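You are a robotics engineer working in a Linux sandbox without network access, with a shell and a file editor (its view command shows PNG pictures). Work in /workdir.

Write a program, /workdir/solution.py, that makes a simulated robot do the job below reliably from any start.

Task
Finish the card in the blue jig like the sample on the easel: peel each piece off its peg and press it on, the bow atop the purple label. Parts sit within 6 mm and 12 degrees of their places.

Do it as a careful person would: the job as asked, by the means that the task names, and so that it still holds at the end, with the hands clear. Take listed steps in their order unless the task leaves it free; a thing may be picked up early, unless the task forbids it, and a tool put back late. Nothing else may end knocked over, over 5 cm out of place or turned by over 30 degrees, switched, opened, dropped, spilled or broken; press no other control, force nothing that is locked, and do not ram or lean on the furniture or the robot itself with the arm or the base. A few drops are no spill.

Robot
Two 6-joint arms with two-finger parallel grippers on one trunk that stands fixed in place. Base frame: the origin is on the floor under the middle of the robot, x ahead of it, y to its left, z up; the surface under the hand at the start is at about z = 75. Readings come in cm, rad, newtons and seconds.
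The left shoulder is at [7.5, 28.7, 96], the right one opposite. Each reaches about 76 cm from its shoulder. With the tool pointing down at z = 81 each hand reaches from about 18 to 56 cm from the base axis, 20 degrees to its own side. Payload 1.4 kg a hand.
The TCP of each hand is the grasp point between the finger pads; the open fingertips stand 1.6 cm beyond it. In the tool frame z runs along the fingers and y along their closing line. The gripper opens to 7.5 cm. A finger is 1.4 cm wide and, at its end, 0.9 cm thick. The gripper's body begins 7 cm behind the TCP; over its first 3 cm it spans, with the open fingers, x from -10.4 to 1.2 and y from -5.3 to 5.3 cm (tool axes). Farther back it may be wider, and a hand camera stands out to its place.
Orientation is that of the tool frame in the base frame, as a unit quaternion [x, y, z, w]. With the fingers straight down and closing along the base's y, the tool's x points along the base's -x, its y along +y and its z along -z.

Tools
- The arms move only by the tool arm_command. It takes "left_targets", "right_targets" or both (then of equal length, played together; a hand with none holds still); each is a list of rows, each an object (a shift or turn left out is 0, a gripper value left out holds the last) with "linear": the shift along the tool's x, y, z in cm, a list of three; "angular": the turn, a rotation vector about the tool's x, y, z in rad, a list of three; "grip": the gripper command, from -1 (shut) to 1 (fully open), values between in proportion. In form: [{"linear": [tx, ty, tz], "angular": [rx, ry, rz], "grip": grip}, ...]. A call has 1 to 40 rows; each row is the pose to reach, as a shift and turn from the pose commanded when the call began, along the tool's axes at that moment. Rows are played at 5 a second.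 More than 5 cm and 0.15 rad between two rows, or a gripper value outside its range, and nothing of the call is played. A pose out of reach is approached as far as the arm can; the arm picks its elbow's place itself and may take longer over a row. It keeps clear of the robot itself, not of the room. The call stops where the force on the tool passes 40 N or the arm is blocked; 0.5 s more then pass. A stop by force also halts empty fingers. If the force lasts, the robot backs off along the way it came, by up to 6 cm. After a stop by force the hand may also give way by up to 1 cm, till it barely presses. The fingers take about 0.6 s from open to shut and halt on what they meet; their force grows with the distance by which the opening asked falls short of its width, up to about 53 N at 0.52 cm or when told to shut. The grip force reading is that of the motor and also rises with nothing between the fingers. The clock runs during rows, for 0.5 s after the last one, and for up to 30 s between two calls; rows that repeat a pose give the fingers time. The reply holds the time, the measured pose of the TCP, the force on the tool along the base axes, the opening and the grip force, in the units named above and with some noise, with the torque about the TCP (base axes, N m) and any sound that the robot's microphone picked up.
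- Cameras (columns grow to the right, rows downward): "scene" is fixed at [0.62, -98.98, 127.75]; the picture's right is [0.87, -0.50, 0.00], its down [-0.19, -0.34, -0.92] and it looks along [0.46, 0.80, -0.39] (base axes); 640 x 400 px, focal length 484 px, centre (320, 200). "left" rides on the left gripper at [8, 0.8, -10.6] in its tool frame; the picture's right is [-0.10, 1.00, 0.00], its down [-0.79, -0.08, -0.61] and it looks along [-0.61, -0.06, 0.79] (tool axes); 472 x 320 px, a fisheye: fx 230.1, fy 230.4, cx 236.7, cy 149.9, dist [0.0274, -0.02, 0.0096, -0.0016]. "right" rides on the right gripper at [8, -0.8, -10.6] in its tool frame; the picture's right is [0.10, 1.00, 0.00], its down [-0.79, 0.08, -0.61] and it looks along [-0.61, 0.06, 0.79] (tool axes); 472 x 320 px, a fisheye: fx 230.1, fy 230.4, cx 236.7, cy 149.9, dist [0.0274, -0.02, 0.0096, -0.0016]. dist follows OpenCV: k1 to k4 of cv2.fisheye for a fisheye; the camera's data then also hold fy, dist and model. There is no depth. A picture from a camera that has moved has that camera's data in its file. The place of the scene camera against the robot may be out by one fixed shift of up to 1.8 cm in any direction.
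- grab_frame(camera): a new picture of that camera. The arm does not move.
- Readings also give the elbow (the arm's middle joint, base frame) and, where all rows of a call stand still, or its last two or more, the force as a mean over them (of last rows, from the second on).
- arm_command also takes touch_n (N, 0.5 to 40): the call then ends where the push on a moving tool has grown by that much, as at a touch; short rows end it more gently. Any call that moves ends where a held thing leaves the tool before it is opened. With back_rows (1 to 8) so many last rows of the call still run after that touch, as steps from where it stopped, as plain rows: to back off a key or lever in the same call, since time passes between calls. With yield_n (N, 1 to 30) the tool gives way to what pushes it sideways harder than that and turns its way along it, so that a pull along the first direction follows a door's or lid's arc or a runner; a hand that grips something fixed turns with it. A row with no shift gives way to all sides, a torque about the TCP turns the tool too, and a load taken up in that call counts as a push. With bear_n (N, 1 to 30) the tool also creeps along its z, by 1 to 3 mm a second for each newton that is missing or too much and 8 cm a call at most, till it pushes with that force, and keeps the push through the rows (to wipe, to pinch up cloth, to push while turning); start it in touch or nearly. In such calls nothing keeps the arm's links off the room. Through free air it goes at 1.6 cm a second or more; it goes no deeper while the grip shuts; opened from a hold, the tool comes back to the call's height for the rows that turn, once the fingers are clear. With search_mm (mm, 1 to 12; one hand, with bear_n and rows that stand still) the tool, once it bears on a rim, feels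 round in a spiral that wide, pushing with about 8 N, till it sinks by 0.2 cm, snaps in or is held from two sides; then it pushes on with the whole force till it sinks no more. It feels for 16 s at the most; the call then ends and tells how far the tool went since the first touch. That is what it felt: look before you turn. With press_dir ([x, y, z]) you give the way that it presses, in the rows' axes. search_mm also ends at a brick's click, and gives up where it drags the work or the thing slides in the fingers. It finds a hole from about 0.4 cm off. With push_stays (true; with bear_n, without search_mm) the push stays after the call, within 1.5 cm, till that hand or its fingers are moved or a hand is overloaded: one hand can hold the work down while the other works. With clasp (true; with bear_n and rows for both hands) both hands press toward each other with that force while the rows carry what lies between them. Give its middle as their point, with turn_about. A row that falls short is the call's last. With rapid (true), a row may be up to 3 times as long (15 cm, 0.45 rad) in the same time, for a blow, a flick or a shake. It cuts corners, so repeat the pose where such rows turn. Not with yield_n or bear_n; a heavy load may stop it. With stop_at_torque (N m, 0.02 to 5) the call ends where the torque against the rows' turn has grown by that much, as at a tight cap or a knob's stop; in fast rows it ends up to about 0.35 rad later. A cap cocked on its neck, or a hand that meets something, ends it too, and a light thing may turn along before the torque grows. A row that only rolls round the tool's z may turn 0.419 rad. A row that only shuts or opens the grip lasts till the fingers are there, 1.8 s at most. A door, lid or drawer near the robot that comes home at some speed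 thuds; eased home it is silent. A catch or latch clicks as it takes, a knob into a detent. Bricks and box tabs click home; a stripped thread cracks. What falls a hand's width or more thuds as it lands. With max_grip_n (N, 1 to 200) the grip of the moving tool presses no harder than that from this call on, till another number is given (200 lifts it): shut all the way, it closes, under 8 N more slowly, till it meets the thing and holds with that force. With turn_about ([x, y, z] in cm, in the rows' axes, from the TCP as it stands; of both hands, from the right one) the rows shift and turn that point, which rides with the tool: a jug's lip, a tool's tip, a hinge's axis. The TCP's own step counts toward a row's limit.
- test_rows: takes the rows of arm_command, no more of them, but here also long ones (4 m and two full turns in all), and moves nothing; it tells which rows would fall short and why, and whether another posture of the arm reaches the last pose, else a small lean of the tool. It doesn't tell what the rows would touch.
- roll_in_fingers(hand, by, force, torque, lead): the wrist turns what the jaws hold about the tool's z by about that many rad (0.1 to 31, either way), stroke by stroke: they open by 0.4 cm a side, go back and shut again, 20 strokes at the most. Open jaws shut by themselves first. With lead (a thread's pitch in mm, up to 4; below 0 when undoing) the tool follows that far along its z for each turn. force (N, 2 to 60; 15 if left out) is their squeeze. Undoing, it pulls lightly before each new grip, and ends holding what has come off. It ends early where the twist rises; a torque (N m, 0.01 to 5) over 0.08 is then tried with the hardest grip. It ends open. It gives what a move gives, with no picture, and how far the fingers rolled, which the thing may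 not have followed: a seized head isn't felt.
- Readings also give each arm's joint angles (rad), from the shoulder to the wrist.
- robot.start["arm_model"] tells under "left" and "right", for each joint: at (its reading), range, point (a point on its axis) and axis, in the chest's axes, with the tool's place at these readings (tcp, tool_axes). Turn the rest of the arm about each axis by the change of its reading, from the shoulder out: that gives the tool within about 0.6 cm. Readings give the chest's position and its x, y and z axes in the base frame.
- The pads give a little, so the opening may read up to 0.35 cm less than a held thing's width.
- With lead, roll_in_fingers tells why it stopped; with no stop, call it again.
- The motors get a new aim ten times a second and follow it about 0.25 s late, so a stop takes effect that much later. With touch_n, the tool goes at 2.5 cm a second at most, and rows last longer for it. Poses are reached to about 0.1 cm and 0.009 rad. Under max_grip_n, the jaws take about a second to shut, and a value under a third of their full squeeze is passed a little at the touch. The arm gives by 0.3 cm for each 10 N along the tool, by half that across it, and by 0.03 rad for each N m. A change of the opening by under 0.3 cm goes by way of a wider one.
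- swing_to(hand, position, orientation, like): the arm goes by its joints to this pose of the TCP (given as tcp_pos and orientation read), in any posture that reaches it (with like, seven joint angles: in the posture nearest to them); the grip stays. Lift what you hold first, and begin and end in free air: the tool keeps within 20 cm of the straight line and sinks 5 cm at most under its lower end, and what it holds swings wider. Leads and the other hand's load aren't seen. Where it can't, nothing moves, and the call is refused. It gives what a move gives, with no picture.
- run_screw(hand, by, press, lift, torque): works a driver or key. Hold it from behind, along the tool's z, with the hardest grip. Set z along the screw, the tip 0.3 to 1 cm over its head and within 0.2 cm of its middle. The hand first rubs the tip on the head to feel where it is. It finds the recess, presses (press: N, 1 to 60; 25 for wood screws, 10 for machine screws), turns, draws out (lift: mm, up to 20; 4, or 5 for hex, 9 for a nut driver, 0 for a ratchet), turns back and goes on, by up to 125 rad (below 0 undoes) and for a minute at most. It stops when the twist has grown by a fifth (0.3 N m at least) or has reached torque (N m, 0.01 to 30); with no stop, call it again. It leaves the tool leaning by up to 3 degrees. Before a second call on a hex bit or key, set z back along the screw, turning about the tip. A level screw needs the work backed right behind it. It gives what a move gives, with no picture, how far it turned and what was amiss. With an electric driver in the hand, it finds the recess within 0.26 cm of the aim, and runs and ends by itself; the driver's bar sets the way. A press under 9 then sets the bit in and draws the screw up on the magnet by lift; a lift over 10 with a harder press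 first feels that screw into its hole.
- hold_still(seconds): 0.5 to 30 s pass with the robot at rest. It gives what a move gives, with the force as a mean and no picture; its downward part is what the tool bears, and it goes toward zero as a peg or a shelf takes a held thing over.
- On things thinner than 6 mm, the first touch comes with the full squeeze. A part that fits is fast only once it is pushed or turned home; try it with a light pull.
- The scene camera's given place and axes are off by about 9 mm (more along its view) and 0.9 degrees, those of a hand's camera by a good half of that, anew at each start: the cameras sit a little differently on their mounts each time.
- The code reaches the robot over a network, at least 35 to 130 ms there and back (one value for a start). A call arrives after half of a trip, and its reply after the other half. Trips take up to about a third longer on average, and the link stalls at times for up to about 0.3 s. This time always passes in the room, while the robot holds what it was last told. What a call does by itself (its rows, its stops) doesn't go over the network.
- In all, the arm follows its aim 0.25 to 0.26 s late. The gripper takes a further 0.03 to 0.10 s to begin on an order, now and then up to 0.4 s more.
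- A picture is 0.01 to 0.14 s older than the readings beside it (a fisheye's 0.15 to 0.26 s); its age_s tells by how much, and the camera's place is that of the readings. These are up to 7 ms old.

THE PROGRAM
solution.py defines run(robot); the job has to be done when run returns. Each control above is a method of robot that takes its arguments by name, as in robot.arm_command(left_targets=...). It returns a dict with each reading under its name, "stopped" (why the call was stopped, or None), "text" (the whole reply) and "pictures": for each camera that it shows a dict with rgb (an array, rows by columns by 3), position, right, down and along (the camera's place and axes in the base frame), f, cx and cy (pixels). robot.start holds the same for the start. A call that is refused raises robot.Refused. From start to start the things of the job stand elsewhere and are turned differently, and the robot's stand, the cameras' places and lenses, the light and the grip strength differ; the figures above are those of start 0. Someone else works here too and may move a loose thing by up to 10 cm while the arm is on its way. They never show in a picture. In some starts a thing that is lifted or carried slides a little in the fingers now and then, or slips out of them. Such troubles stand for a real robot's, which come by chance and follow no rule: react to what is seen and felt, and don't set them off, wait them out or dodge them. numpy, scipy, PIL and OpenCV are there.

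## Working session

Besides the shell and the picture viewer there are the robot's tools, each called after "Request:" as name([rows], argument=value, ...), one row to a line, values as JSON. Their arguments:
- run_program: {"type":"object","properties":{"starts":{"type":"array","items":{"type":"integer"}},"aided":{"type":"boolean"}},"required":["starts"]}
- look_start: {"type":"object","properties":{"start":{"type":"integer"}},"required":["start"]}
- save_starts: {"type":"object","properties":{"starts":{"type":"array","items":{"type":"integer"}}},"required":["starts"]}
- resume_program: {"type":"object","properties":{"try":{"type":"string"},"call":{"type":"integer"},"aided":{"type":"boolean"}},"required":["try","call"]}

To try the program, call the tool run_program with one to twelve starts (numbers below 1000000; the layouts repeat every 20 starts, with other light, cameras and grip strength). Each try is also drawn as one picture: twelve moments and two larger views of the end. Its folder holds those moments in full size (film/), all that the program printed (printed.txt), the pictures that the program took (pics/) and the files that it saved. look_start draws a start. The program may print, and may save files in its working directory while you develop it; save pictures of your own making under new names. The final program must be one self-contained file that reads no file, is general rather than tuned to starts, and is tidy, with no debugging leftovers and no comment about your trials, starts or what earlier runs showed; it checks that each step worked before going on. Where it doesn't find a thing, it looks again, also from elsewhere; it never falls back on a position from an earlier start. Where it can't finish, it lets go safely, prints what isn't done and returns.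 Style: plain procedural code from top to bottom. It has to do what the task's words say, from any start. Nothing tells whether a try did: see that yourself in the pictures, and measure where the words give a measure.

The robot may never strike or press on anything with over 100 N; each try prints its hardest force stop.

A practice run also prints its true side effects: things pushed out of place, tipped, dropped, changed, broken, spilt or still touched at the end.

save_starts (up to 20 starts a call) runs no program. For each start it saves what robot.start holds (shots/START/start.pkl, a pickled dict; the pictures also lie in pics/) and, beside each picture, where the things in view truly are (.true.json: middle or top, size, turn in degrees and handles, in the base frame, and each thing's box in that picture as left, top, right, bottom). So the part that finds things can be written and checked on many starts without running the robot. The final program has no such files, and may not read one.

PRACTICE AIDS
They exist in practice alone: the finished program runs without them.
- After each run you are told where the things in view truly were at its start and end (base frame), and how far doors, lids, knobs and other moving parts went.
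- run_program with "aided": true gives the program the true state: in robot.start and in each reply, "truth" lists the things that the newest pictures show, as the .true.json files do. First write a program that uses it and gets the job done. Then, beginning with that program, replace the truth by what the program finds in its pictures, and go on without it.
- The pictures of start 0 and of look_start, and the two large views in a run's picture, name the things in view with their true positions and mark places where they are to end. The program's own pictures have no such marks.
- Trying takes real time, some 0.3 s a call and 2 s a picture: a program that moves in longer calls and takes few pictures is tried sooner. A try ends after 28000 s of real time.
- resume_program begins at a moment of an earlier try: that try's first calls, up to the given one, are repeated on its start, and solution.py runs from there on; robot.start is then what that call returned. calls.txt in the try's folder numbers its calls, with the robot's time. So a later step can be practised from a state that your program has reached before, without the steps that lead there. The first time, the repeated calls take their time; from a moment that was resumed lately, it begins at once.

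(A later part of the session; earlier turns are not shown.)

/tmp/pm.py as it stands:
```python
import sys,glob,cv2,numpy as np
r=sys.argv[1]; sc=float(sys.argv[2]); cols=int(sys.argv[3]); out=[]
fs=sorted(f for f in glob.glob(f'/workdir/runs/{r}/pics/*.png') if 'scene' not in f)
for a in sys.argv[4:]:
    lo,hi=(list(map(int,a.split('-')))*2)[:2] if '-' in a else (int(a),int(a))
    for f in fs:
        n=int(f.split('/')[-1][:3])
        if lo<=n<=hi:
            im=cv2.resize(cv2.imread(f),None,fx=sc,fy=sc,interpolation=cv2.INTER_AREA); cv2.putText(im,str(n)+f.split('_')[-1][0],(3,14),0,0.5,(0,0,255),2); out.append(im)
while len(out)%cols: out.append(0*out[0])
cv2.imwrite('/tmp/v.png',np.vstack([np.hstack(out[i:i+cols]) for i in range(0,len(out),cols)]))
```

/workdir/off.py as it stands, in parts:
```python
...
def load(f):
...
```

View /tmp/v.png

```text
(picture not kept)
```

```bash
cd /workdir; cat src/80_act.py
```

```text
# ---------------------------------------------------------------- taking, laying and pressing

def lift(w, hand, height, step=0.6):
    return glide(w, hand, above(w, hand, tips(w, hand), height), step)


def back_off(w, hand):
    """Rise clear of the work and open the hand."""
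    w["load"].pop(hand, None)
    lift(w, hand, 3.2)
    set_gap(w, hand, FULL_GAP)


def touch_down(w, hand, goal, beyond=0.0):
    """Sink to a pose, or that far beyond it, until the tool bears on something. Gives its height above the pose."""
    for attempt in range(6):
        stopped = glide(w, hand, raised(goal, -0.1 - min(beyond, 0.15 * attempt)), 0.2)
        height, push = tips(w, hand)[2, 3] - goal[2, 3], bearing(w, hand)
        if stopped or height < 0.02 - beyond or push > (3.5 if height < 0.15 else 8):
            break
    return height


def ease_off(w, hand):
    """Take the arm's weight off whatever the tool bears on."""
    for _ in range(3):
        if bearing(w, hand) > 2.5:
            lift(w, hand, 0.03 * bearing(w, hand))


def hover_over(w, hand, piece, grasp):
    """Come down over a piece in stages, aiming anew at each. Gives the grasp's pose, or None if the piece is gone."""
    goal = grasp["pose"]
    if not travel(w, hand, above(w, hand, goal, 3.2)):
        return None
    set_gap(w, hand, grasp["opening"])
    for height in (1.5, 0.8):
        view = look(w, hand)
        T, shown, match = fit_piece(w, [view], piece, piece["pose"], LEVEL)
        if match[0] > 0.75 and shown[0] > 0.5 and np.linalg.norm(T[:3, 3] - piece["pose"][:3, 3]) < 0.6:
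            goal, piece["pose"] = T @ inv(piece["pose"]) @ goal, T
        elif in_sight(w, view["camera"][:3, 3], piece["pose"][:3, 3], 1.0):
            return None
        glide(w, hand, above(w, hand, goal, height), 0.6)
    return goal if settle(w, hand, above(w, hand, goal, 0.7)) else None


def load_points(piece, held):
    return carry(held, piece["outline"] * [[[1]], [[0.5]]] - piece["face"] * UP).reshape(-1, 3)


def in_hand(w, hand, piece, held):
    """The held piece in the tool's axes, as the hand's camera sees it; None if it is gone.

    A bow that is held across its knot or a loop lies square to the pads."""
    view = look(w, hand)
    if not holds(w, hand):
        return None
    squared = piece["name"] == "bow" and gap(w, hand) < KNOT
    if squared:
        pivot = inv(held)[:3, 3] * [1, 1, 0]
        held = held @ flat(*pivot, np.arctan(-held[1, 0] / held[1, 1])) @ flat(*-pivot)
    spread = (0.03, 0.03, 0.003 if squared else 0.3, 0.6, 0.6, 0.03)
    T, _, match = fit_piece(w, [view], piece, view["tips"] @ held, spread, (0.5, 0.25, 0.12))
    if piece["name"] == "label":
        T = upright([view], piece, T)
    if match[0] > 0.7:
        held = inv(view["tips"]) @ T
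    w["load"][hand] = load_points(piece, held)
    return held


def card_rim_seen(w, view):
    """How many points of the card's rim the view shows where they belong."""
    rim = w["edges"][(w["edges"][:, 6:9] == COLOURS["card"]).all(1)]
    return locate_camera(dict(w, edges=rim), view, view["camera"], (1e-3, 0.02), (4, 3))[1]


def peel(w, hand, piece):
    """Twist a gripped piece off the card. False, with the card back in the jig, if the card keeps coming along."""
    seated, start = card_rim_seen(w, look(w, hand)), tips(w, hand)
    for twist in (0.12, 0.25):
        for angle in (twist, -twist, 0.0):
            glide(w, hand, piece["pose"] @ flat(0, 0, 0, angle) @ inv(piece["pose"]) @ start)
        lift(w, hand, 1.0, 0.4)
        if card_rim_seen(w, look(w, hand)) >= 0.65 * seated:
            return True
        settle(w, hand, raised(start, 0.35))
        touch_down(w, hand, start)
        ease_off(w, hand)
    return False


def pick(w, piece, grasp):
    """Grip a piece and lift it. Gives its pose in the tool's axes, or None."""
    hand = grasp["hand"]
    take_turn(w, hand)
    goal = hover_over(w, hand, piece, grasp)
    if goal is not None and touch_down(w, hand, goal, 0.5 * grasp["grounded"]) < 0.3:
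        ease_off(w, hand)
        least = grasp["width"] * (0.5 if piece["name"] == "bow" else 0.8)
        gripped = not set_gap(w, hand, 0, GRIP_N) and least < gap(w, hand) < grasp["width"] + 0.5
        start = tips(w, hand)
        if gripped and (not on_card(piece) or peel(w, hand, piece)):
            held = inv(start) @ piece["pose"]
            w["load"][hand] = load_points(piece, held)
            glide(w, hand, above(w, hand, start, 2.2), 0.4)
            held = in_hand(w, hand, piece, held)
            if held is not None:
                return held
        elif gap(w, hand) > 0.6:
            set_gap(w, hand, grasp["opening"])
    piece["failed"].append((hand, grasp["pose"]))
    piece["setbacks"] += 1
    back_off(w, hand)
    return None


def bring(w, hand, piece, held, way):
    """Carry the piece to a place, aiming anew on the way down. Gives its pose in the tool's axes, or None."""
    place = raised(way["place"], way["fall"])
    if not travel(w, hand, above(w, hand, place @ inv(held), 2.0)):
        return None
    for height in (1.0, 0.55):
        held = in_hand(w, hand, piece, held)
        if held is None:
            return None
        glide(w, hand, above(w, hand, place @ inv(held), height), 0.5)
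    if not settle(w, hand, above(w, hand, place @ inv(held), 0.5)):
        return None
    touch_down(w, hand, raised(place @ inv(held), 0.12))
    ease_off(w, hand)
    return held


def put_down(w, hand, piece, held, way):
    """Set the piece down at a place and let go. False if it could not be brought there."""
    held = bring(w, hand, piece, held, way)
    if held is None:
        return False
    set_gap(w, hand, gap(w, hand) + 0.8)
    piece["pose"] = raised(tips(w, hand) @ held, -way["fall"])
    piece["waits"] += [way["place"]] * (not way["final"])
    return True


def sweep(w, hand, piece, held, way):
    """Make the piece's stroke along the slab, edging away from the slab where there is room, and rise again."""
    held = bring(w, hand, piece, held, way)
    for share in (0.35, 0.7, 1.0, 0.8) if held is not None else ():
        poses = flat(share * piece["stroke"], share * np.linspace(0.7, 0, 8), way["fall"]) @ way["place"] @ inv(held)
        blocked = rise(w["fixed"], poses, [gap(w, hand)])
        if blocked.min() > 0.3 or glide(w, hand, above(w, hand, poses[blocked.argmin()], 0.0), 0.15):
            break
    lift(w, hand, 3.2)


def move_piece(w, piece, ready):
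    """Take a piece to its goal if it is ready for it and in reach, or else to a waiting place.

    A bow that lies aslant shifts as it is gripped, so it is first laid flat."""
    ready = ready and (piece["name"] != "bow" or piece["pose"][2, 2] > 0.99)
    grasp = choose_grasp(w, piece, ready)
    if grasp is None or (grasp["cost"] > AWKWARD and not piece["hemmed"]):
        piece["hemmed"] = True
        piece["setbacks"] += 2
        return
    held, hand = pick(w, piece, grasp), grasp["hand"]
    if held is None:
        return
    origin = piece["pose"]
    piece.update(pose=None, hemmed=False, failed=[])
    redraw(w)
    heights = widened(obstacles(w), 0.15)
    option = (hand, held[None], np.array([gap(w, hand) + 0.1]), np.zeros(1))
    ways = [best_delivery(w, piece, [option], heights, ready), {"place": origin, "fall": 0.0, "final": False}]
    if piece["stroke"] and ways[0] and ways[0]["final"]:
        sweep(w, hand, piece, held, ways.pop(0))
    for way in filter(None, ways):
        if not holds(w, hand) or put_down(w, hand, piece, held, way):
            break
        piece["failed"].append((hand, grasp["pose"]))
    if piece["pose"] is None and holds(w, hand):
        touch_down(w, hand, raised(tips(w, hand), 0.3 - headroom(w, tips(w, hand), hand)))
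        set_gap(w, hand, gap(w, hand) + 0.8)
    if piece["pose"] is None:
        T = tips(w, hand) @ held
        piece["pose"] = flat(T[0, 3], T[1, 3], height_at(heights, T[:3, 3]) + piece["face"], heading(T))
    back_off(w, hand)
    redraw(w)


def send(w, piece, aims, stroke=0.0):
    """Take a piece to the handiest of other poses than its goal."""
    usual = piece["aims"]
    piece.update(aims=aims, stroke=stroke)
    move_piece(w, piece, True)
    piece.update(aims=usual, stroke=0.0)


def tip_off_peg(w, bow):
    """Set the bow on the brink of a peg, so that it tips off and lands on its other side.

    It goes farther out if it has stayed on the peg, and less far if it has slid straight down it."""
    brink = BRINK
    if peg_distance(bow["pose"][:3, 3]) < 1.3:
        brink += 0.08 if bow["pose"][2, 3] > PEG_TOP else -0.1
    peg, yaw = combinations(np.arange(len(PEGS)), np.radians(np.arange(0, 360, 20)))
    aims = flat(*np.array(PEGS)[peg].T, PEG_TOP + bow["face"], yaw) @ flat(0, brink, 0)
    landing = lattice(np.linspace(-2.2, 2.2, 9), np.linspace(0.6, 4, 7)).reshape(-1, 3)
    free = np.ptp(height_at(obstacles(w, bow), carry(aims, landing)), axis=1) < 0.05
    send(w, bow, aims[free] if free.any() else aims)


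def turn_over(w, piece):
    """Draw the hanging end of a piece across a peg, so that it swings over between the pads, and lay it down beyond."""
    grasp = choose_turning(w, piece)
    if grasp is None:
        move_piece(w, piece, False)
    elif pick(w, piece, grasp) is not None:
        hand, stroke = grasp["hand"], grasp["stroke"]
        lose(piece)
        redraw(w)
        if travel(w, hand, raised(stroke[0], 1.5)):
            look(w, hand)
            if settle(w, hand, stroke[0]):
                follow(w, hand, stroke[1:], 0.25)
        set_gap(w, hand, gap(w, hand) + 0.8)
        piece.update(last=tuple(tips(w, hand)[:2, 3].round()), face_down=False, failed=[])
        back_off(w, hand)


def misplacement(piece):
    """How far a piece is from its goal: cm and degrees."""
    miss = difference(piece["pose"], piece["goal"])
    return np.linalg.norm(miss[3:]), np.degrees(np.linalg.norm(miss[:2 if piece["name"] == "moon" else 3]))


def press(w, piece):
    """Press a piece on with the shut fingertips. True if they bore on it."""
    yaw, lean = combinations(np.radians(np.arange(0, 360, 15)), LEANS[1:-1])
    R, top = pointing_down(yaw, lean), piece["pose"][:3, 3] + (piece["thick"] - piece["face"]) * UP
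    poses = pose(R, top - 0.6 * np.clip(lean / 0.2, -1, 1)[:, None] * R[:, :, 0])
    costs = {hand: 6 * np.abs(lean) + 20 * rise(widened(w["fixed"], 0.15), poses, [0.1]) + effort(w, hand, poses)
             + retrial(piece, hand, poses) + 2 * (hand not in w["at_work"]) for hand in HANDS}
    hand = min(HANDS, key=lambda hand: costs[hand].min())
    goal, bore = poses[costs[hand].argmin()], False
    if costs[hand].min() > 20:
        return False
    take_turn(w, hand)
    if travel(w, hand, above(w, hand, goal, 2.5)):
        look(w, hand)
        set_gap(w, hand, 0.1, 10)
        glide(w, hand, above(w, hand, goal, 1.0), 0.6)
        if settle(w, hand, above(w, hand, goal, 0.6)) and touch_down(w, hand, goal, 0.5) < 0.35:
            stopped = command(w, hand, [{}] * 20, bear_n=PRESS_N, press_dir=(tips(w, hand)[:3, :3].T @ -UP).tolist())
            bore = not stopped and bearing(w, hand) > 8 and is_at(w, hand, goal, 0.8, 0.2)
        back_off(w, hand)
    piece["failed"] += [(hand, goal)] * (not bore)
    return bore


def lies_on(upper, lower):
    """Whether one piece overlaps another and is the higher of the two there."""
    shared = overlap(lower, lower["pose"], 0.0, upper)
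    if shared is None:
        return False
    tops = [T[2, 3] - (shared.mean(0) - T[:2, 3]) @ T[:2, 2] / T[2, 2] for T in (upper["pose"], lower["pose"])]
    return tops[0] > tops[1] + 0.15


def under_slab(w, piece):
    return (w["station"] @ piece["pose"])[0, 3] < SLAB_FRONT + 3


def stranded(w, piece):
    """Whether a piece lies so far under the slab that the fingers cannot get at it."""
    return under_slab(w, piece) and (len(piece["failed"]) > 4 or choose_grasp(w, piece, False) is None)


def has_base(w, piece):
    """Whether the pieces that go under this one are pressed on."""
    return all(w["pieces"][name]["pressed"] for name in piece["base"])


def next_piece(w):
    """The piece to work on, and whether its goal is ready for it. The rake waits while it may be needed."""
    loose = [p for p in w["pieces"].values() if not p["pressed"] and p["pose"] is not None and p["tries"] < TRIES]
    due = [p for p in loose if has_base(w, p)]
    if not due:
        return None, False
    piece = min(due, key=lambda p: p["setbacks"] // 2)
    for step in range(len(loose)):
        others = [p for p in loose if p is not piece]
        beside = [p for p in others if overlap(piece, piece["pose"], 3.0, p) is not None and not p["hemmed"]]
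        first = []
        if misplacement(piece)[0] > 0.5:
            first += [p for p in others if overlap(piece, piece["goal"], 1.2, p) is not None]
        if piece["name"] == RAKE:
            first += [p for p in others if under_slab(w, p) and (p["hemmed"] or stranded(w, p))]
        blocking = [p for p in others if lies_on(p, piece)] + first * (step == 0) + beside * piece["hemmed"]
        if not blocking:
            break
        piece = blocking[0]
    return piece, any(p is piece for p in due) and not first


def rake_out(w, piece, rake):
    """Draw a piece out from under the slab with the long side of another, which meets its far end first."""
    rim = carry(piece["pose"], piece["outline"])
    side = 1 if rim[rim[:, 0].argmin(), 1] < rim[rim[:, 0].argmax(), 1] else -1
    y = piece["pose"][1, 3] + SLAB_FRONT + 1.9 - (w["station"] @ piece["pose"])[0, 3]
    start = flat(side * ((side * rim[:, 0]).min() - 1.6), y, 0.95, -np.pi / 2) @ pose(turn([0, RAKE_DIP, 0]), [0, 0, 0])
    piece.update(hemmed=True, failed=[])
    if measure(w, rake):
        shift, yaw = combinations([0.0, 0.2, 0.4, 0.6], [0.0, np.pi])
        send(w, rake, start @ flat(shift, 0, 0, yaw), side * RAKE_STROKE)


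def lay_pieces(w):
    """Bring the pieces to their places and press them on, as long as there is one to work on."""
    vain_searches, rake = 0, w["pieces"][RAKE]
    while True:
        if any(piece["pose"] is None for piece in w["pieces"].values()) and vain_searches < 2:
            vain_searches += not search(w)
        piece, ready = next_piece(w)
        if piece is None:
            return
        piece["tries"] += 1
        if measure(w, piece):
            distance, angle = misplacement(piece)
            if piece is not rake and rake["pose"] is not None and not rake["pressed"] and stranded(w, piece):
                rake_out(w, piece, rake)
            elif piece["face_down"]:
                (tip_off_peg if piece["name"] == "bow" else turn_over)(w, piece)
            elif ready and distance < 0.44 and angle < 9.5:
                piece["pressed"] = press(w, piece)
            else:
                move_piece(w, piece, ready)


def check_card(w):
    """Look the pressed pieces over again; those out of place are to be done anew. True if all are in place."""
    views = []
    for _ in range(2):
        views += filter(None, [look_at(w, np.array([0, 0.5, 1.2]), 21, views)])
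    for piece in w["pieces"].values():
        if piece["pressed"] and views:
            T, _, match = fit_piece(w, views, piece, piece["pose"], LEVEL)
            piece["pose"] = upright(views, piece, T)
            distance, angle = misplacement(piece)
            piece["pressed"] = distance < 0.53 and angle < 11 and has_base(w, piece)
            if match.max() < 0.6:
                lose(piece)
    return all(piece["pressed"] for piece in w["pieces"].values())


def finish_card(w):
    """Lay the pieces, and go once more over those that the fingers have since worked beside."""
    for _ in range(4):
        lay_pieces(w)
        if check_card(w):
            for name in ("bat", "banner", "pumpkin"):
                press(w, w["pieces"][name])
            if check_card(w):
                return


def run(robot):
    w = new_world(robot)
    if find_station(w):
        draw_maps(w)
        find_easel(w)
        finish_card(w)
        for hand in sorted(w["at_work"]):
            park(w, hand)
    left = [name for name, piece in w["pieces"].items() if not piece["pressed"]]
    print("Not done: " + ", ".join(left) if left else "All six pieces are pressed on in their places.")
```

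```bash
cd /workdir; python /tmp/pm.py 075_start414 0.55 6 165-310
```

```text
(no output)
```

View /tmp/v.png

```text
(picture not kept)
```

```bash
cd /workdir; cat src/60_find.py src/70_plan.py
```

```text
# ---------------------------------------------------------------- finding the pieces

def upright(views, piece, T):
    """The pose turned so that the piece's lettering reads right."""
    if piece["name"] not in LETTERING:
        return T
    poses = T @ flat(0, 0, 0, np.radians(np.arange(0, 360, 2 if piece["name"] in ROUND else 180)))
    return poses[sum(lettering_match(view, piece, poses) for view in views).argmax()]


def bedded(w, views, piece, T):
    """The pose, raised out of what is under the piece, and laid flat if the piece lies on level ground."""
    rings = along_rim(piece["outline"], 0.3) * np.linspace(0, 1.15, 9)[:, None, None]
    firm = obstacles(w, piece, loose=False)
    for _ in range(2):
        underside = carry(T, rings[:7] - piece["face"] * UP)
        sunk = np.percentile(height_at(firm, underside) - underside[..., 2], 93)
        if 0.05 < sunk < 0.9:
            T = fit_piece(w, views, piece, raised(T, sunk + 0.05), (0.05, 0.05, 0.3, 0.6, 0.6, 0.01))[0]
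    around = height_at(obstacles(w, piece), carry(T, rings))
    under = around[:7][around[:7] <= max(T[2, 3] + 1.0, around[:7].min())]
    level, borne = under.max() + piece["face"], np.mean(under > under.max() - 0.05)
    height, tilt = T[2, 3] - level, np.arccos(min(T[2, 2], 1))
    alone = np.ptp(around) < 0.05 and abs(height) < 0.8
    doubt, most = (0.45, 0.4) if piece["name"] == "bow" else (0.35 if borne > 0.9 else 0.12, 0.16)
    if alone or height > 1.0 or (borne > 0.5 and -0.3 < height < most and tilt < doubt):
        sight = T[:3, 3] - views[0]["camera"][:3, 3] if len(views) == 1 else UP
        return fit_piece(w, views, piece, flat(*T[:3, 3] - height * sight / sight[2], heading(T)), LEVEL)[0]
    return T


def tails_up(w, views, bow):
    """Whether the bow lies on its face. Its outline is then the same, but its tails are above its loops.

    Off the card it gets the benefit of the doubt, as it is looked at again on the card."""
    tails = {"ribbon": np.where(bow["grid"][..., 1] < -0.4, upper_side(bow)["ribbon"], -9)}
    T = fit_piece(w, views, dict(bow, sides=(tails, tails)), bow["pose"], (1e-4, 1e-4, 0.05, 0.5, 0.5, 1.0))[0]
    return bool(T[2, 3] > bow["pose"][2, 3] + (0.04 if on_card(bow) else 0.1))


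def recognise(w, views, piece, areas, avoid=()):
    """The pose of a piece from all the views that show it within the areas (middle, reach), and those views."""
    pumpkin, least = w["pieces"]["pumpkin"]["pose"], 0.87 if "pale" in upper_side(piece) else 0.8
    if piece["name"] == "banner" and pumpkin is not None:
        avoid = [*avoid, *carry(pumpkin, np.array([[0, -1.5, 0]]))]
    spots = [(*spot(w, view, piece, *area, avoid), view) for view in views for area in areas]
    fits = [(*fit_piece(w, [view], piece, T, LOOSE[:5] + (0.3,)), view)
            for score, T, view in sorted(spots, key=lambda found: -found[0])[:3] if score > 0.33]
    best, good = None, []
    for T, shown, match, view in sorted(fits, key=lambda fit: -fit[2][0]):
        if shown[0] > 0.5 and match[0] > least and not any(in_line(view, T[:3, 3], point, 1.3) for point in avoid):
            T, shown, match = fit_piece(w, views, piece, T, LOOSE)
            agreeing = [v for v, s, m in zip(views, shown, match) if s > 0.5 and m > least]
            if len(agreeing) > len(good):
                best, good = T, agreeing
            if len(good) >= min(2, len(views)):
                break
    if not good:
        return None, []
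    if len(good) < len(views):
        best = fit_piece(w, good, piece, best, LOOSE)[0]
    return upright(good, piece, bedded(w, good, piece, best)), good


def find_missing(w, views):
    """Look through the views for the pieces whose places are not known, on the table and on the pegs."""
    areas = [((20, 6, 0.7), (32, 19)), ((22, 0, PEG_TOP + 0.4), (9, 6))]
    for piece in reversed(w["pieces"].values()):
        if piece["pose"] is None:
            piece["pose"] = recognise(w, views, piece, areas, piece["refuted"])[0]
    redraw(w)
    return all(piece["pose"] is not None for piece in w["pieces"].values())


def search(w):
    """Look where the missing pieces were last seen, and then all over; in the end look for their backs as well."""
    views, missing = [], [piece for piece in w["pieces"].values() if piece["pose"] is None]
    for x, y in [piece["last"] for piece in missing if piece["last"]] + SURVEY:
        view = look_at(w, np.array([x, y, 0.0]), 24, w["searched"].setdefault((x, y), []))
        if view:
            w["searched"][x, y].append({"camera": view["camera"]})
            views.append(view)
            if find_missing(w, views[-2:]):
                return True
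    for piece in missing:
        piece["face_down"] ^= piece["pose"] is None and piece["name"] != "bow"
    if any(find_missing(w, views[i:i + 2]) for i in range(len(views))):
        return True
    for piece in missing:
        piece["face_down"] &= piece["pose"] is not None
        piece["refuted"].clear()
    return False


def lose(piece):
    piece.update(last=tuple(piece["pose"][:2, 3].round()), pose=None, pressed=False)


def keep_track(w, views, but):
    """Forget the places of pieces that the views show to be gone, and look for them in the same views."""
    for piece in w["pieces"].values():
        if piece is not but and piece["pose"] is not None and not piece["pressed"]:
            T, shown, match = fit_piece(w, views, piece, piece["pose"], LOOSE)
            if (match[shown > 0.5] > 0.8).sum() > 1:
                piece["pose"] = bedded(w, views, piece, T)
            elif (shown > 0.8).any() and not (match > 0.7).any():
                lose(piece)
    find_missing(w, views)


def measure(w, piece):
    """Measure a piece from two sides. False if it is not where it was thought to be.

    By a peg it may lie on the board or on the peg, which takes two views to tell."""
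    point, views, found = piece["pose"][:3, 3], [], None
    for _ in range(4):
        view = look_at(w, point, 17.5, views)
        if view is None:
            break
        views.append(view)
        areas = [(point, (3, 3))]
        if len(views) > 1 and peg_distance(point) < 3:
            areas.append(((*point[:2], 1.0 if point[2] > 2 else PEG_TOP + 0.4), (4, 4)))
        found, good = recognise(w, views, piece, areas)
        if len(good) > 1 or (not good and len(views) > 1):
            break
        point = point if found is None else found[:3, 3]
    if views:
        lose(piece)
        piece["pose"] = found
        if piece["name"] == "bow" and len(good) > 1 and found[2, 2] > 0.9999:
            piece["face_down"] = tails_up(w, good, piece)
        piece["refuted"] = [] if found is not None else [*piece["refuted"], point]
        keep_track(w, views[-2:], piece)
    return found is not None


# ---------------------------------------------------------------- planning a grasp

def rise(heights, poses, gaps):
    """How far the poses must rise for the fingers to be free at all these gaps."""
    return np.max([-clearance(heights, poses, finger_points(g)).min(-1) for g in gaps], 0).clip(0)


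def grasps(piece, at, heights, makeshift=False):
    """The ways to grip a piece at a pose; with makeshift, also the poorer ones that a tight spot may call for."""
    frames, widths, costs = grips_of(piece["name"], piece["outline"], makeshift)
    leans = np.radians(np.arange(-24, 37, 4)) if makeshift else LEANS
    rolls = [1, 0] if at[2, 2] < 0.995 else [1]
    index, lean, roll, spare = combinations(np.arange(len(frames)), leans, rolls, [1.3, 0.7])
    frames, width = at @ frames[index], widths[index]
    slope, yaw = np.arcsin(frames[:, 2, 1]), np.arctan2(-frames[:, 0, 1], frames[:, 1, 1])
    R = spin(yaw) @ turn(np.outer(slope * roll, [1, 0, 0])) @ pointing_down(0, lean)
    corner = 0.45 * np.clip(lean / 0.35, -1, 1)
    underside = frames[:, :3, 3] - piece["face"] * at[:3, 2]
    sink = np.where(width < KNOT, -0.22, -0.13) if piece["name"] == "bow" else np.full(len(width), 0.2)
    poses = pose(R, underside - corner[:, None] * R[:, :, 0] - sink[:, None] * UP)
    skewed = width / 2 * np.abs(np.sin(slope)) * (1 - roll)
    poses[:, 2, 3] -= skewed
    opening = np.minimum(width + spare, FULL_GAP)
    higher = rise(heights, poses, [opening, width])
    poses[:, 2, 3] += higher
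    bite = min(piece["thick"], 0.62) + sink - np.maximum(0, higher - 0.2 * np.abs(np.sin(lean)))
    cost = costs[index] + 3 * np.abs(lean) + 14 * lean ** 2 + 1.0 * (spare < 1) + 12 * np.maximum(0, 0.4 - bite)
    ledge = rise(heights, raised(poses, -0.25), [width]) - rise(heights, raised(poses, -0.25), [opening + 1])
    near = rise(widened(heights, 0.2), poses, [opening, width]).clip(0, 0.5)
    cost += 3 * skewed + 2 * np.abs(slope) + 12 * ledge.clip(0) + 4 * near
    ways = {"pose": poses, "width": width, "opening": opening, "grounded": higher > 0.15, "cost": cost}
    return {key: values[bite > 0.24] for key, values in ways.items()}


def releases(w, hand, held, width, places, heights):
    """For each hold (the piece in the tool's axes) and each place: the tool's pose, the fall left, and the cost."""
    poses = places @ inv(held)[:, None]
    width = np.broadcast_to(width[:, None], poses.shape[:2])
    fall = rise(heights, poses, [width, width + 0.7])
    poses[..., 2, 3] += fall
    return poses, fall, effort(w, hand, poses) + 4 * fall + 20 * np.maximum(0, fall - 0.6)


def wobble(width):
    """A cost for bringing the bow to its goal by the knot, where it can turn between the pads."""
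    return 6.0 * (width < KNOT)


def waiting_places(w, piece, heights):
    """Free, level places beside the card where a piece can be gripped anew, and the cost of going on from each."""
    points = lattice(np.arange(9, 42.0), np.arange(-9, 19.0)).reshape(-1, 3)
    points = points[np.argsort(np.linalg.norm(carry(w["station"], points)[:, :2] - [36, 0], axis=1))]
    places = flat(points[:, :1], points[:, 1:2], 0, np.radians(np.arange(0, 360, 30)))
    rim = along_rim(piece["outline"], 0.6)
    rim *= 1 + 0.7 / np.linalg.norm(rim, axis=1)[:, None]
    around = height_at(heights, carry(places, np.concatenate([0.3 * rim, 0.7 * rim, rim])))
    places[..., 2, 3] = around.max(-1) + piece["face"]
    free, chosen = (np.ptp(around, axis=-1) < 0.05) & (around.max(-1) < 0.7), []
    for i in np.flatnonzero(free.sum(1) > 3):
        if len(chosen) < 14 and all(np.linalg.norm(points[i] - points[j]) > 3.5 for j in chosen):
            chosen.append(i)
    places = places[chosen][free[chosen]]
    level = flat(0, 0, piece["face"])
    ways = grasps(piece, level, np.zeros(MAP_SHAPE))
    held, onward = inv(ways["pose"]) @ level, 14 + 0.1 * places[:, 0, 3]
    for hand in HANDS:
        laying = releases(w, hand, held, ways["width"], piece["aims"], heights)[2].min(1)
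        cost = ways["cost"] + wobble(ways["width"]) + laying
        order = [i for i in np.argsort(cost) if cost[i] < 12 and ways["opening"][i] > ways["width"][i] + 1][:30]
        if order and len(places):
            poses = places @ inv(held[order])[:, None]
            gaps = [ways[key][order, None] + np.zeros(len(places)) for key in ("opening", "width")]
            cramped = rise(heights, poses, gaps)
            onward = np.minimum(onward, (cost[order, None] + effort(w, hand, poses) + 20 * cramped).min(0))
    for earlier in piece["waits"]:
        miss = difference(places, earlier)
        onward += 3 + 10 * ((np.linalg.norm(miss[:, 3:], axis=1) < 3) & (np.abs(miss[:, 2]) < 0.4))
    return places, onward


def best_delivery(w, piece, options, heights, ready):
    """Among options (hand, holds, widths, costs), the cheapest way to the goal or else to a waiting place."""
    best = {"cost": np.inf}
    for final in (True, False) if ready else (False,):
        if best["cost"] < 7:
            break
        places, onward = (piece["aims"], 0) if final else waiting_places(w, piece, heights)
        for hand, held, width, cost in options:
            order = np.argsort(cost)[:5000 // max(1, len(places))]
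            order = order[cost[order] < np.inf]
            if len(order) and len(places):
                _, fall, total = releases(w, hand, held[order], width[order], places, heights)
                total += cost[order, None] + onward + (wobble(width[order, None]) if final else 4)
                total[fall > (0.75 if final else 1.5)] = np.inf
                i, j = np.unravel_index(total.argmin(), total.shape)
                if total[i, j] < best["cost"]:
                    best = {"cost": total[i, j], "hand": hand, "index": order[i], "place": places[j], "final": final,
                            "fall": fall[i, j]}
    return best if best["cost"] < np.inf else None


def retrial(piece, hand, poses):
    """A cost for poses like those from which this hand has failed at the piece."""
    cost = np.zeros(len(poses))
    for failed_hand, failed in piece["failed"]:
        angle, distance = np.linalg.norm(difference(poses, failed).reshape(-1, 2, 3), axis=2).T
        if hand == failed_hand:
            cost += 2 * ((angle < 0.4) & (distance < 1.5)) + 2 * ((angle < 0.06) & (distance < 0.3))
    return cost


def choose_grasp(w, piece, ready):
    """The hand and the grasp that bring a piece nearest to its goal, or None."""
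    heights, found = widened(obstacles(w, piece), 0.15), []
    for makeshift in (False, True):
        ways, options = grasps(piece, piece["pose"], heights, makeshift), []
        for hand in HANDS if len(ways["cost"]) else []:
            cost = ways["cost"] + effort(w, hand, ways["pose"]) + 0.5 * blindness(w, hand, ways["pose"])
            cost += retrial(piece, hand, ways["pose"])
            options.append((hand, inv(ways["pose"]) @ piece["pose"], ways["width"], cost))
        best = best_delivery(w, piece, options, heights, ready)
        if best:
            found.append({key: values[best["index"]] for key, values in ways.items()} | best)
            if best["cost"] < 11:
                break
    return min(found, key=lambda grasp: grasp["cost"], default=None)


def peg_strokes(heights):
    """The strokes over a peg that have room before it and a level place beyond, and the hand's lean in each."""
    peg, yaw, lean = combinations(np.arange(len(PEGS)), np.radians(np.arange(0, 360, 15)), PEG_LEANS)
    way, height, share = PEG_STROKE.T
    frames = flat(*np.array(PEGS)[peg].T, 0, yaw)[:, None] @ flat(-np.outer(np.sign(lean), way), 0, height)
    strokes = frames @ pose(pointing_down(0, np.outer(lean, share)), np.zeros(3))
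    area = lattice(*2 * [np.linspace(-2.2, 2.2, 9)]).reshape(-1, 3)
    before, beyond = (height_at(heights, carry(frames[:, end], area)) for end in (0, -1))
    free = (before.max(1) < 1.1) & (np.ptp(beyond, axis=1) < 0.05) & (rise(heights, strokes, [3.0]).max(1) < 0.1)
    return strokes[free], lean[free]


def choose_turning(w, piece):
    """The hand, the grasp and the stroke that turn a piece over best, or None.

    The piece is to hang steeply and far enough to meet the peg; fingers that cannot straddle the peg pass over it."""
    heights, found = widened(obstacles(w, piece), 0.15), []
    ways, (strokes, lean) = grasps(piece, piece["pose"], heights), peg_strokes(heights)
    held = inv(ways["pose"]) @ piece["pose"]
    rim, slant = carry(held, piece["outline"]), np.arcsin(held[:, 0, 2])
    corner = 0.45 * np.clip(slant / 0.35, -1, 1)
    ends = np.sign(lean)[:, None, None] * (rim[..., 0] + corner[:, None]) / np.cos(slant)[:, None]
    reach = ends.max(-1)
    aside = np.average(rim[..., 1] + 0 * ends, -1, ends > reach[..., None] - 0.3)
    straddle = ways["width"] / 2 - np.abs(aside) > 1.1
    awkward = 25 * (1.3 - np.abs(lean[:, None] + slant)).clip(0) + 10 * (2.4 - 0.9 * straddle - reach).clip(0)
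    for hand in HANDS if awkward.size else []:
        cost = ways["cost"] + effort(w, hand, ways["pose"]) + retrial(piece, hand, ways["pose"])
        cost = np.where(reach < 3.3, cost + effort(w, hand, strokes).max(1)[:, None] + awkward, np.inf)
        j, i = np.unravel_index(cost.argmin(), cost.shape)
        stroke = strokes[j] @ flat(0, -aside[j, i], 0)
        stroke[:-1, 2, 3] -= 0.5 * straddle[j, i]
        stroke[:2, 2, 3] = np.maximum(stroke[:2, 2, 3], reach[j, i] + 0.6)
        found.append(dict({key: values[i] for key, values in ways.items()}, hand=hand, cost=cost[j, i], stroke=stroke))
    return min((grasp for grasp in found if grasp["cost"] < np.inf), key=lambda grasp: grasp["cost"], default=None)
```

```bash
cd /workdir; sed -n 150,182p runs/075_start414/calls.txt | tr '\n' ';'; python /tmp/pm.py 075_start414 1.1 3 170 176 179 194 199 277; ls runs/075_start414/film; for n in 170_right 176_left 179_left 194_left; do python -c "
import json;d=json.load(open('runs/075_start414/pics/$n.json'));print({k:d[k] for k in d if k not in ('dist','model')})"; done
```

```text
150 346.5 s arm_command;151 347.6 s arm_command;152 349.4 s arm_command;153 350.5 s arm_command;154 352.1 s arm_command;155 353.6 s arm_command;156 354.7 s arm_command;157 355.8 s arm_command;158 361.1 s arm_command;159 363.2 s arm_command;160 364.6 s arm_command;161 368.9 s arm_command;162 370.0 s hold_still;163 370.1 s grab_frame;164 378.8 s arm_command;165 382.9 s arm_command;166 384.1 s hold_still;167 384.2 s grab_frame;168 393.1 s arm_command;169 394.2 s hold_still;170 394.4 s grab_frame;171 399.3 s arm_command;172 400.4 s hold_still;173 400.6 s grab_frame;174 408.0 s arm_command;175 409.1 s hold_still;176 409.3 s grab_frame;177 416.5 s arm_command;178 417.6 s hold_still;179 417.8 s grab_frame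;180 424.8 s arm_command;181 426.0 s hold_still;182 426.1 s grab_frame;00_0s.png
01_63s.png
02_113s.png
03_149s.png
04_213s.png
05_302s.png
06_432s.png
07_616s.png
08_855s.png
09_1013s.png
10_1198s.png
11_1386s.png
{'position': [17.09, -21.05, 92.0], 'right': [-0.7851, 0.6192, 0.007], 'down': [0.4271, 0.5332, 0.7302], 'along': [0.4484, 0.5763, -0.6833], 'f': 230.1, 'cx': 236.7, 'cy': 149.9, 'fy': 230.4, 'age_s': 0.226}
{'position': [15.09, -18.85, 91.94], 'right': [-0.6138, 0.7834, -0.0978], 'down': [0.6232, 0.5569, 0.5491], 'along': [0.4847, 0.276, -0.83], 'f': 230.1, 'cx': 236.7, 'cy': 149.9, 'fy': 230.4, 'age_s': 0.232}
{'position': [15.73, -19.13, 90.72], 'right': [-0.6141, 0.7836, -0.0941], 'down': [0.621, 0.5533, 0.5552], 'along': [0.4871, 0.2826, -0.8264], 'f': 230.1, 'cx': 236.7, 'cy': 149.9, 'fy': 230.4, 'age_s': 0.203}
{'position': [24.41, -13.83, 94.99], 'right': [-0.6614, 0.7494, -0.0317], 'down': [0.7235, 0.6486, 0.2367], 'along': [0.1979, 0.1335, -0.9711], 'f': 230.1, 'cx': 236.7, 'cy': 149.9, 'fy': 230.4, 'age_s': 0.206}
```

View /tmp/v.png

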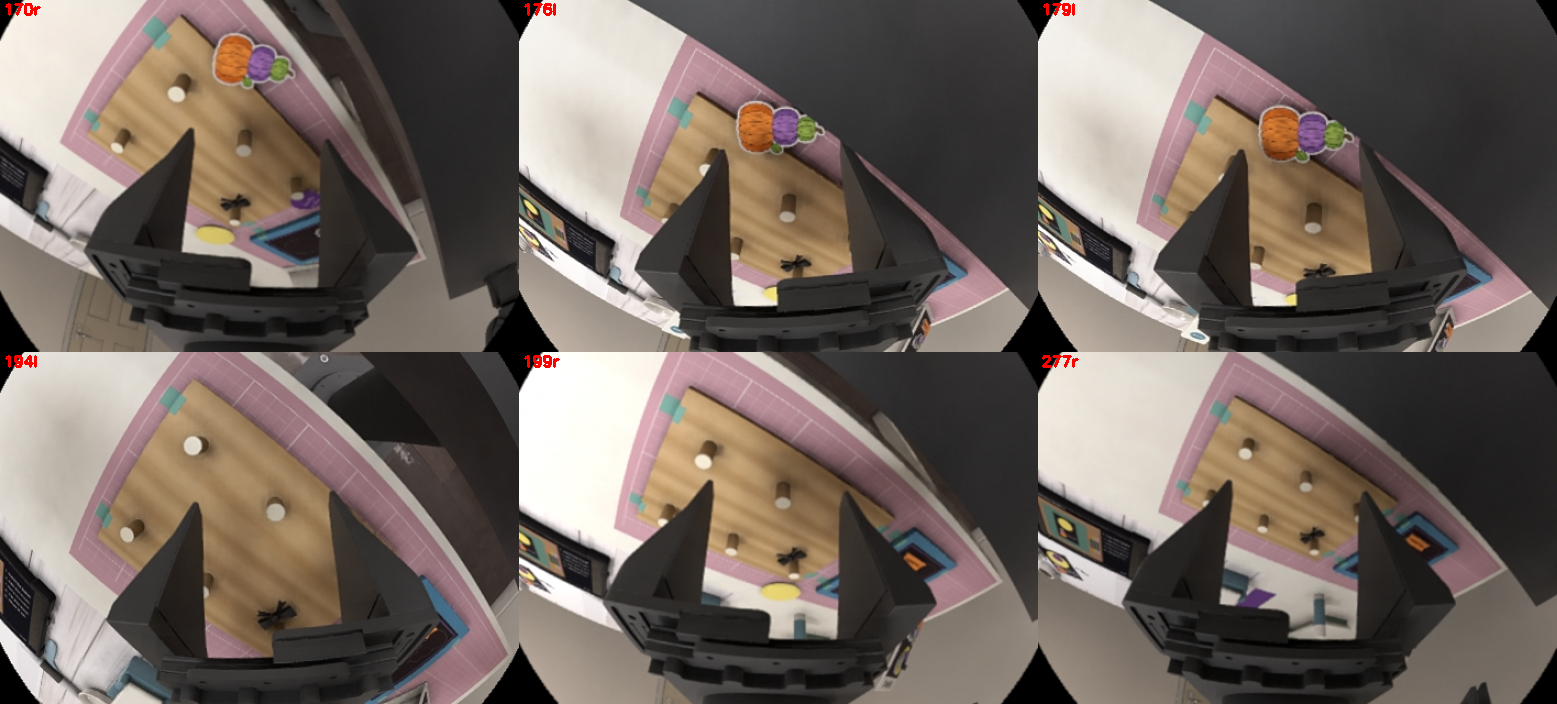

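```bash
cd /workdir; python -c "
import cv2,numpy as np
a=cv2.imread('runs/075_start414/pics/194_left.png')[40:140,320:420]; b=cv2.imread('runs/075_start414/pics/165_left.png')[0:100,330:430]; c=cv2.imread('runs/075_start414/pics/179_left.png')[70:170,180:310]
cv2.imwrite('/tmp/v.png',np.hstack([cv2.resize(x,None,fx=5,fy=5,interpolation=cv2.INTER_CUBIC) for x in (np.clip(a*2.0,0,255).astype('u1'),np.clip(b*2.0,0,255).astype('u1'),c)]))"; sed -n 136,163p runs/075_start414/calls.txt | tr '\n' ';'; cat src/45_pieces.py | sed -n 1,130p
```

```text
136 303.4 s hold_still;137 303.6 s grab_frame;138 312.7 s arm_command;139 317.6 s arm_command;140 318.7 s hold_still;141 318.8 s grab_frame;142 332.0 s arm_command;143 338.4 s arm_command;144 339.6 s arm_command;145 340.7 s hold_still;146 340.9 s grab_frame;147 343.1 s arm_command;148 344.3 s hold_still;149 344.4 s grab_frame;150 346.5 s arm_command;151 347.6 s arm_command;152 349.4 s arm_command;153 350.5 s arm_command;154 352.1 s arm_command;155 353.6 s arm_command;156 354.7 s arm_command;157 355.8 s arm_command;158 361.1 s arm_command;159 363.2 s arm_command;160 364.6 s arm_command;161 368.9 s arm_command;162 370.0 s hold_still;163 370.1 s grab_frame;

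# ---------------------------------------------------------------- the pieces
# A piece's frame lies in the middle of its upper side, with x to its right and y to its top.

def mirrored(half):
    return np.array(half + [(-x, y) for x, y in half[::-1]], float)


BAT = mirrored([(0.15, 0.78), (0.42, 1.25), (0.45, 0.41), (0.76, 0.5), (1.28, 1.22), (1.93, 0.74), (2.21, -0.39),
                (1.79, -0.2), (1.42, -0.78), (1.01, -0.5), (0.64, -1.05), (0.41, -0.92), (0.2, -1.22)])
BOW = mirrored([(0.3, 0.58), (1.5, 0.95), (1.65, 0.95), (1.65, -0.07), (0.7, -0.05), (1.52, -0.52), (1.17, -0.6),
                (1.1, -0.96), (0.35, -0.1)])
BOW_LOOPS = np.c_[mirrored([(0.3, 0.58), (1.5, 0.95), (1.7, 0.95), (1.7, -0.1)]), np.zeros(8)]
BANNER = mirrored([(2.45, 0.79), (2.15, 0), (2.45, -0.79)])
CARD = np.c_[box(*PLATES[0][2]), np.full(4, PLATES[0][3])]

# In the order of work: coloured parts, white border, thickness, height of the face, and place (x, y, on what).
PIECES = {
    "bat": ({"navy": BAT}, 0.17, 0.4, 0.4, (2.04, -1.89, [])),
    "banner": ({"orange": BANNER}, 0.03, 0.4, 0.4, (2.04, -4.84, [])),
    "pumpkin": ({"orange": oval(0, -1.58, 1.72, 1.14), "lilac": oval(-0.09, 0.29, 1.27, 0.84),
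                 "green": oval(0, 1.62, 0.87, 0.64)}, 0.18, 0.4, 0.4, (-2.66, -3.16, [])),
    "moon": ({"yellow": oval(0, 0, 2.93, 2.93)}, 0.02, 0.4, 0.4, (0.16, 3.19, [])),
    "label": ({"purple": oval(0, 0, 1.78, 1.78)}, 0.02, 0.4, 0.4, (0.56, 2.9, ["moon"])),
    "bow": ({"ribbon": BOW}, 0.05, 0.8, 0.28, (0.56, 3.83, ["moon", "label"]))}
ROUND = ("moon", "label")
# Only the bow, held across its knot or a loop, is narrower than this.
KNOT = 1.4

# Where the others can be gripped: the turn of the closing line from the piece's y (degrees), a point on it, and a cost.
GRIPS = {"pumpkin": [(90, 0, -1.4, 0.4), (0, 0.05, 1.4, 0.6)], "bat": [(90, 0, -0.1, 0), (0, 0, 0, 0)],
         "banner": [(0, 0, 0, 0), (0, -1.2, 0, 0.4), (0, 1.2, 0, 0.4), (90, 0, 0, 0)],
         "bow": [(90, 0, 0.3, 0), (0, 0, 0, 0.8)]}

# Lettering that tells which way up a piece lies: top left corner, cell size (below 0 for dark ink), and ink.
LETTERING = {
    "label": ((-1.0, 0.2), 0.08, [
        "                          ",
        "   ...            .+      ",
        "  .+++           .#+.     ",
        " .++++.          +#+      ",
        " .+++..... .  ...##+.     ",
        " .+#++###+++++#+####++..  ",
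        ".+..+##################+. ",
        ".#+.+##++######+##++###+. ",
        " ++.+#+......+.......##.  ",
        " ....++             .++   ",
        "     ..             ...   ",
        "                          ",
        "              ...         ",
        "              +#.         ",
        "         .   .##.         ",
        "        ...  +#+   .      ",
        "  .....++.++.###..++++.   ",
        " .++++#+#++#####++#####.  ",
        " .+##+++#+#############.  ",
        " .+++...++++++...++.+++   ",
        "                          "]),
    "banner": ((-1.8, 0.24), -0.06, [
        "                           ..             ...                ",
        " ... .... .++. .+.  ..   .++++......+....++##+.+++..++...+.  ",
        " .++.+++..+##+.+++ .++. .+#++#++++++##++++###++###+.+##++#+  ",
        " .#####+.+###+.+#+ .++...#+..+#+########++###++###..+#####+  ",
        " .######++####++#+ .++..+#+..+#++#######+++#+.+##+..+#####+  ",
        " .##++##+#####++#+..+#+.+#+++++.+#######+.+#++++#++.+#####+  ",
        " .++..+++#+++#++##+++#++.+##+++..+#+++#+..+#+..+#+..++.+##+  ",
        "  ... ..........++++.+.. ..++.   .......  .++.........  .+.  ",
        "                 ..                                          "])}


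def touched(rim, angle, offset):
    """Where the two fingers meet a rim, along a closing line."""
    local = rim @ spin(np.radians(angle))
    span = local[np.abs(local[:, 0] - offset) < 0.7, 1]
    return np.array([span.min(), span.max()]) if len(span) else np.full(2, np.nan)


def grips_of(name, outline, makeshift):
    """Frames with y along a closing line, and for each the piece's width there and a cost.

    With makeshift, any two nearly parallel sides will do."""
    rim, grips = along_rim(BOW_LOOPS if name == "bow" else outline, 0.05), []
    ways = [(angle, 0, 0) for angle in range(0, 180, 15)] if name in ROUND else \
        [(angle + skew, spin(np.radians(angle + skew))[:2, 0] @ (x, y), cost + (skew / 9) ** 2)
         for angle, x, y, cost in GRIPS[name] for skew in (0, -7, 7, -14, 14)]
    if makeshift:
        for angle, offset in product(range(0, 180, 5), np.arange(-1.2, 1.3, 0.4)):
            low, high = (touched(rim, angle, offset + 0.45) - touched(rim, angle, offset - 0.45)) / 0.9
            if abs(high - low) < 0.6 and abs(high + low) < 2.0:
                ways.append((angle, offset, 1 + 8 * abs(high - low) + 2 * abs(high + low) + 2 * abs(offset)))
    for angle, offset, cost in ways:
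        span = touched(rim, angle, offset)
        grips += [(flat(0, 0, 0, np.radians(angle)) @ flat(offset, span.mean(), 0, half), np.ptp(span), cost)
                  for half in (0, np.pi)]
    return [np.array(column) for column in zip(*grips)]


def new_piece(name):
    """A piece's shape and goal, and what is known of it and has been tried with it."""
    parts, border, thick, face, (x, y, base) = PIECES[name]
    grid = lattice(*2 * [np.linspace(-3.6, 3.6, 73)])
    depth = {colour: np.array([[cv2.pointPolygonTest(np.float32(outline), (p[0], p[1]), True) for p in row]
                               for row in grid], np.float32) for colour, outline in parts.items()}
    corners = np.concatenate([*parts.values(), [(0.1, 2.75), (1.6, -0.28)] if name == "pumpkin" else [(0, 0)]])
    hull = cv2.convexHull(np.float32(corners[:, None] + oval(0, 0, border, border)).reshape(-1, 2))
    hull = cv2.approxPolyDP(hull, 0.02, True)[:, 0]
    outline = np.c_[hull, np.zeros(len(hull))]
    back = depth if name == "bow" else {"pale": np.max(list(depth.values()), 0) + np.float32(border)}
    goal = flat(x, y, PLATES[0][3] + sum(PIECES[below][2] for below in base) + face)
    aims = goal @ flat(0, 0, 0, np.radians(np.arange(0, 360, 20 if name == "moon" else 360)))
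    return {"name": name, "grid": grid, "sides": (depth, back), "outline": outline, "thick": thick, "face": face,
            "base": base, "goal": goal, "aims": aims, "stroke": 0.0, "pose": None, "face_down": False, "last": None,
            "pressed": False, "hemmed": False, "tries": 0, "setbacks": 0, "failed": [], "waits": [], "refuted": []}


def upper_side(piece):
    """For each colour of the side that is up, how deep within it each point of the piece's grid lies."""
    return piece["sides"][piece["face_down"]]


def overlap(piece, at, margin, other):
    """The corners of the area that the other piece shares with the piece, laid at a pose and widened by a margin."""
    rim = carry(at, piece["outline"])[:, None, :2] + oval(0, 0, margin, margin)
    outline = carry(other["pose"], other["outline"])[:, :2]
    area, corners = cv2.intersectConvexConvex(cv2.convexHull(np.float32(rim).reshape(-1, 2)), np.float32(outline))
    return corners[:, 0] if area > 0.1 else None


def on_card(piece):
```

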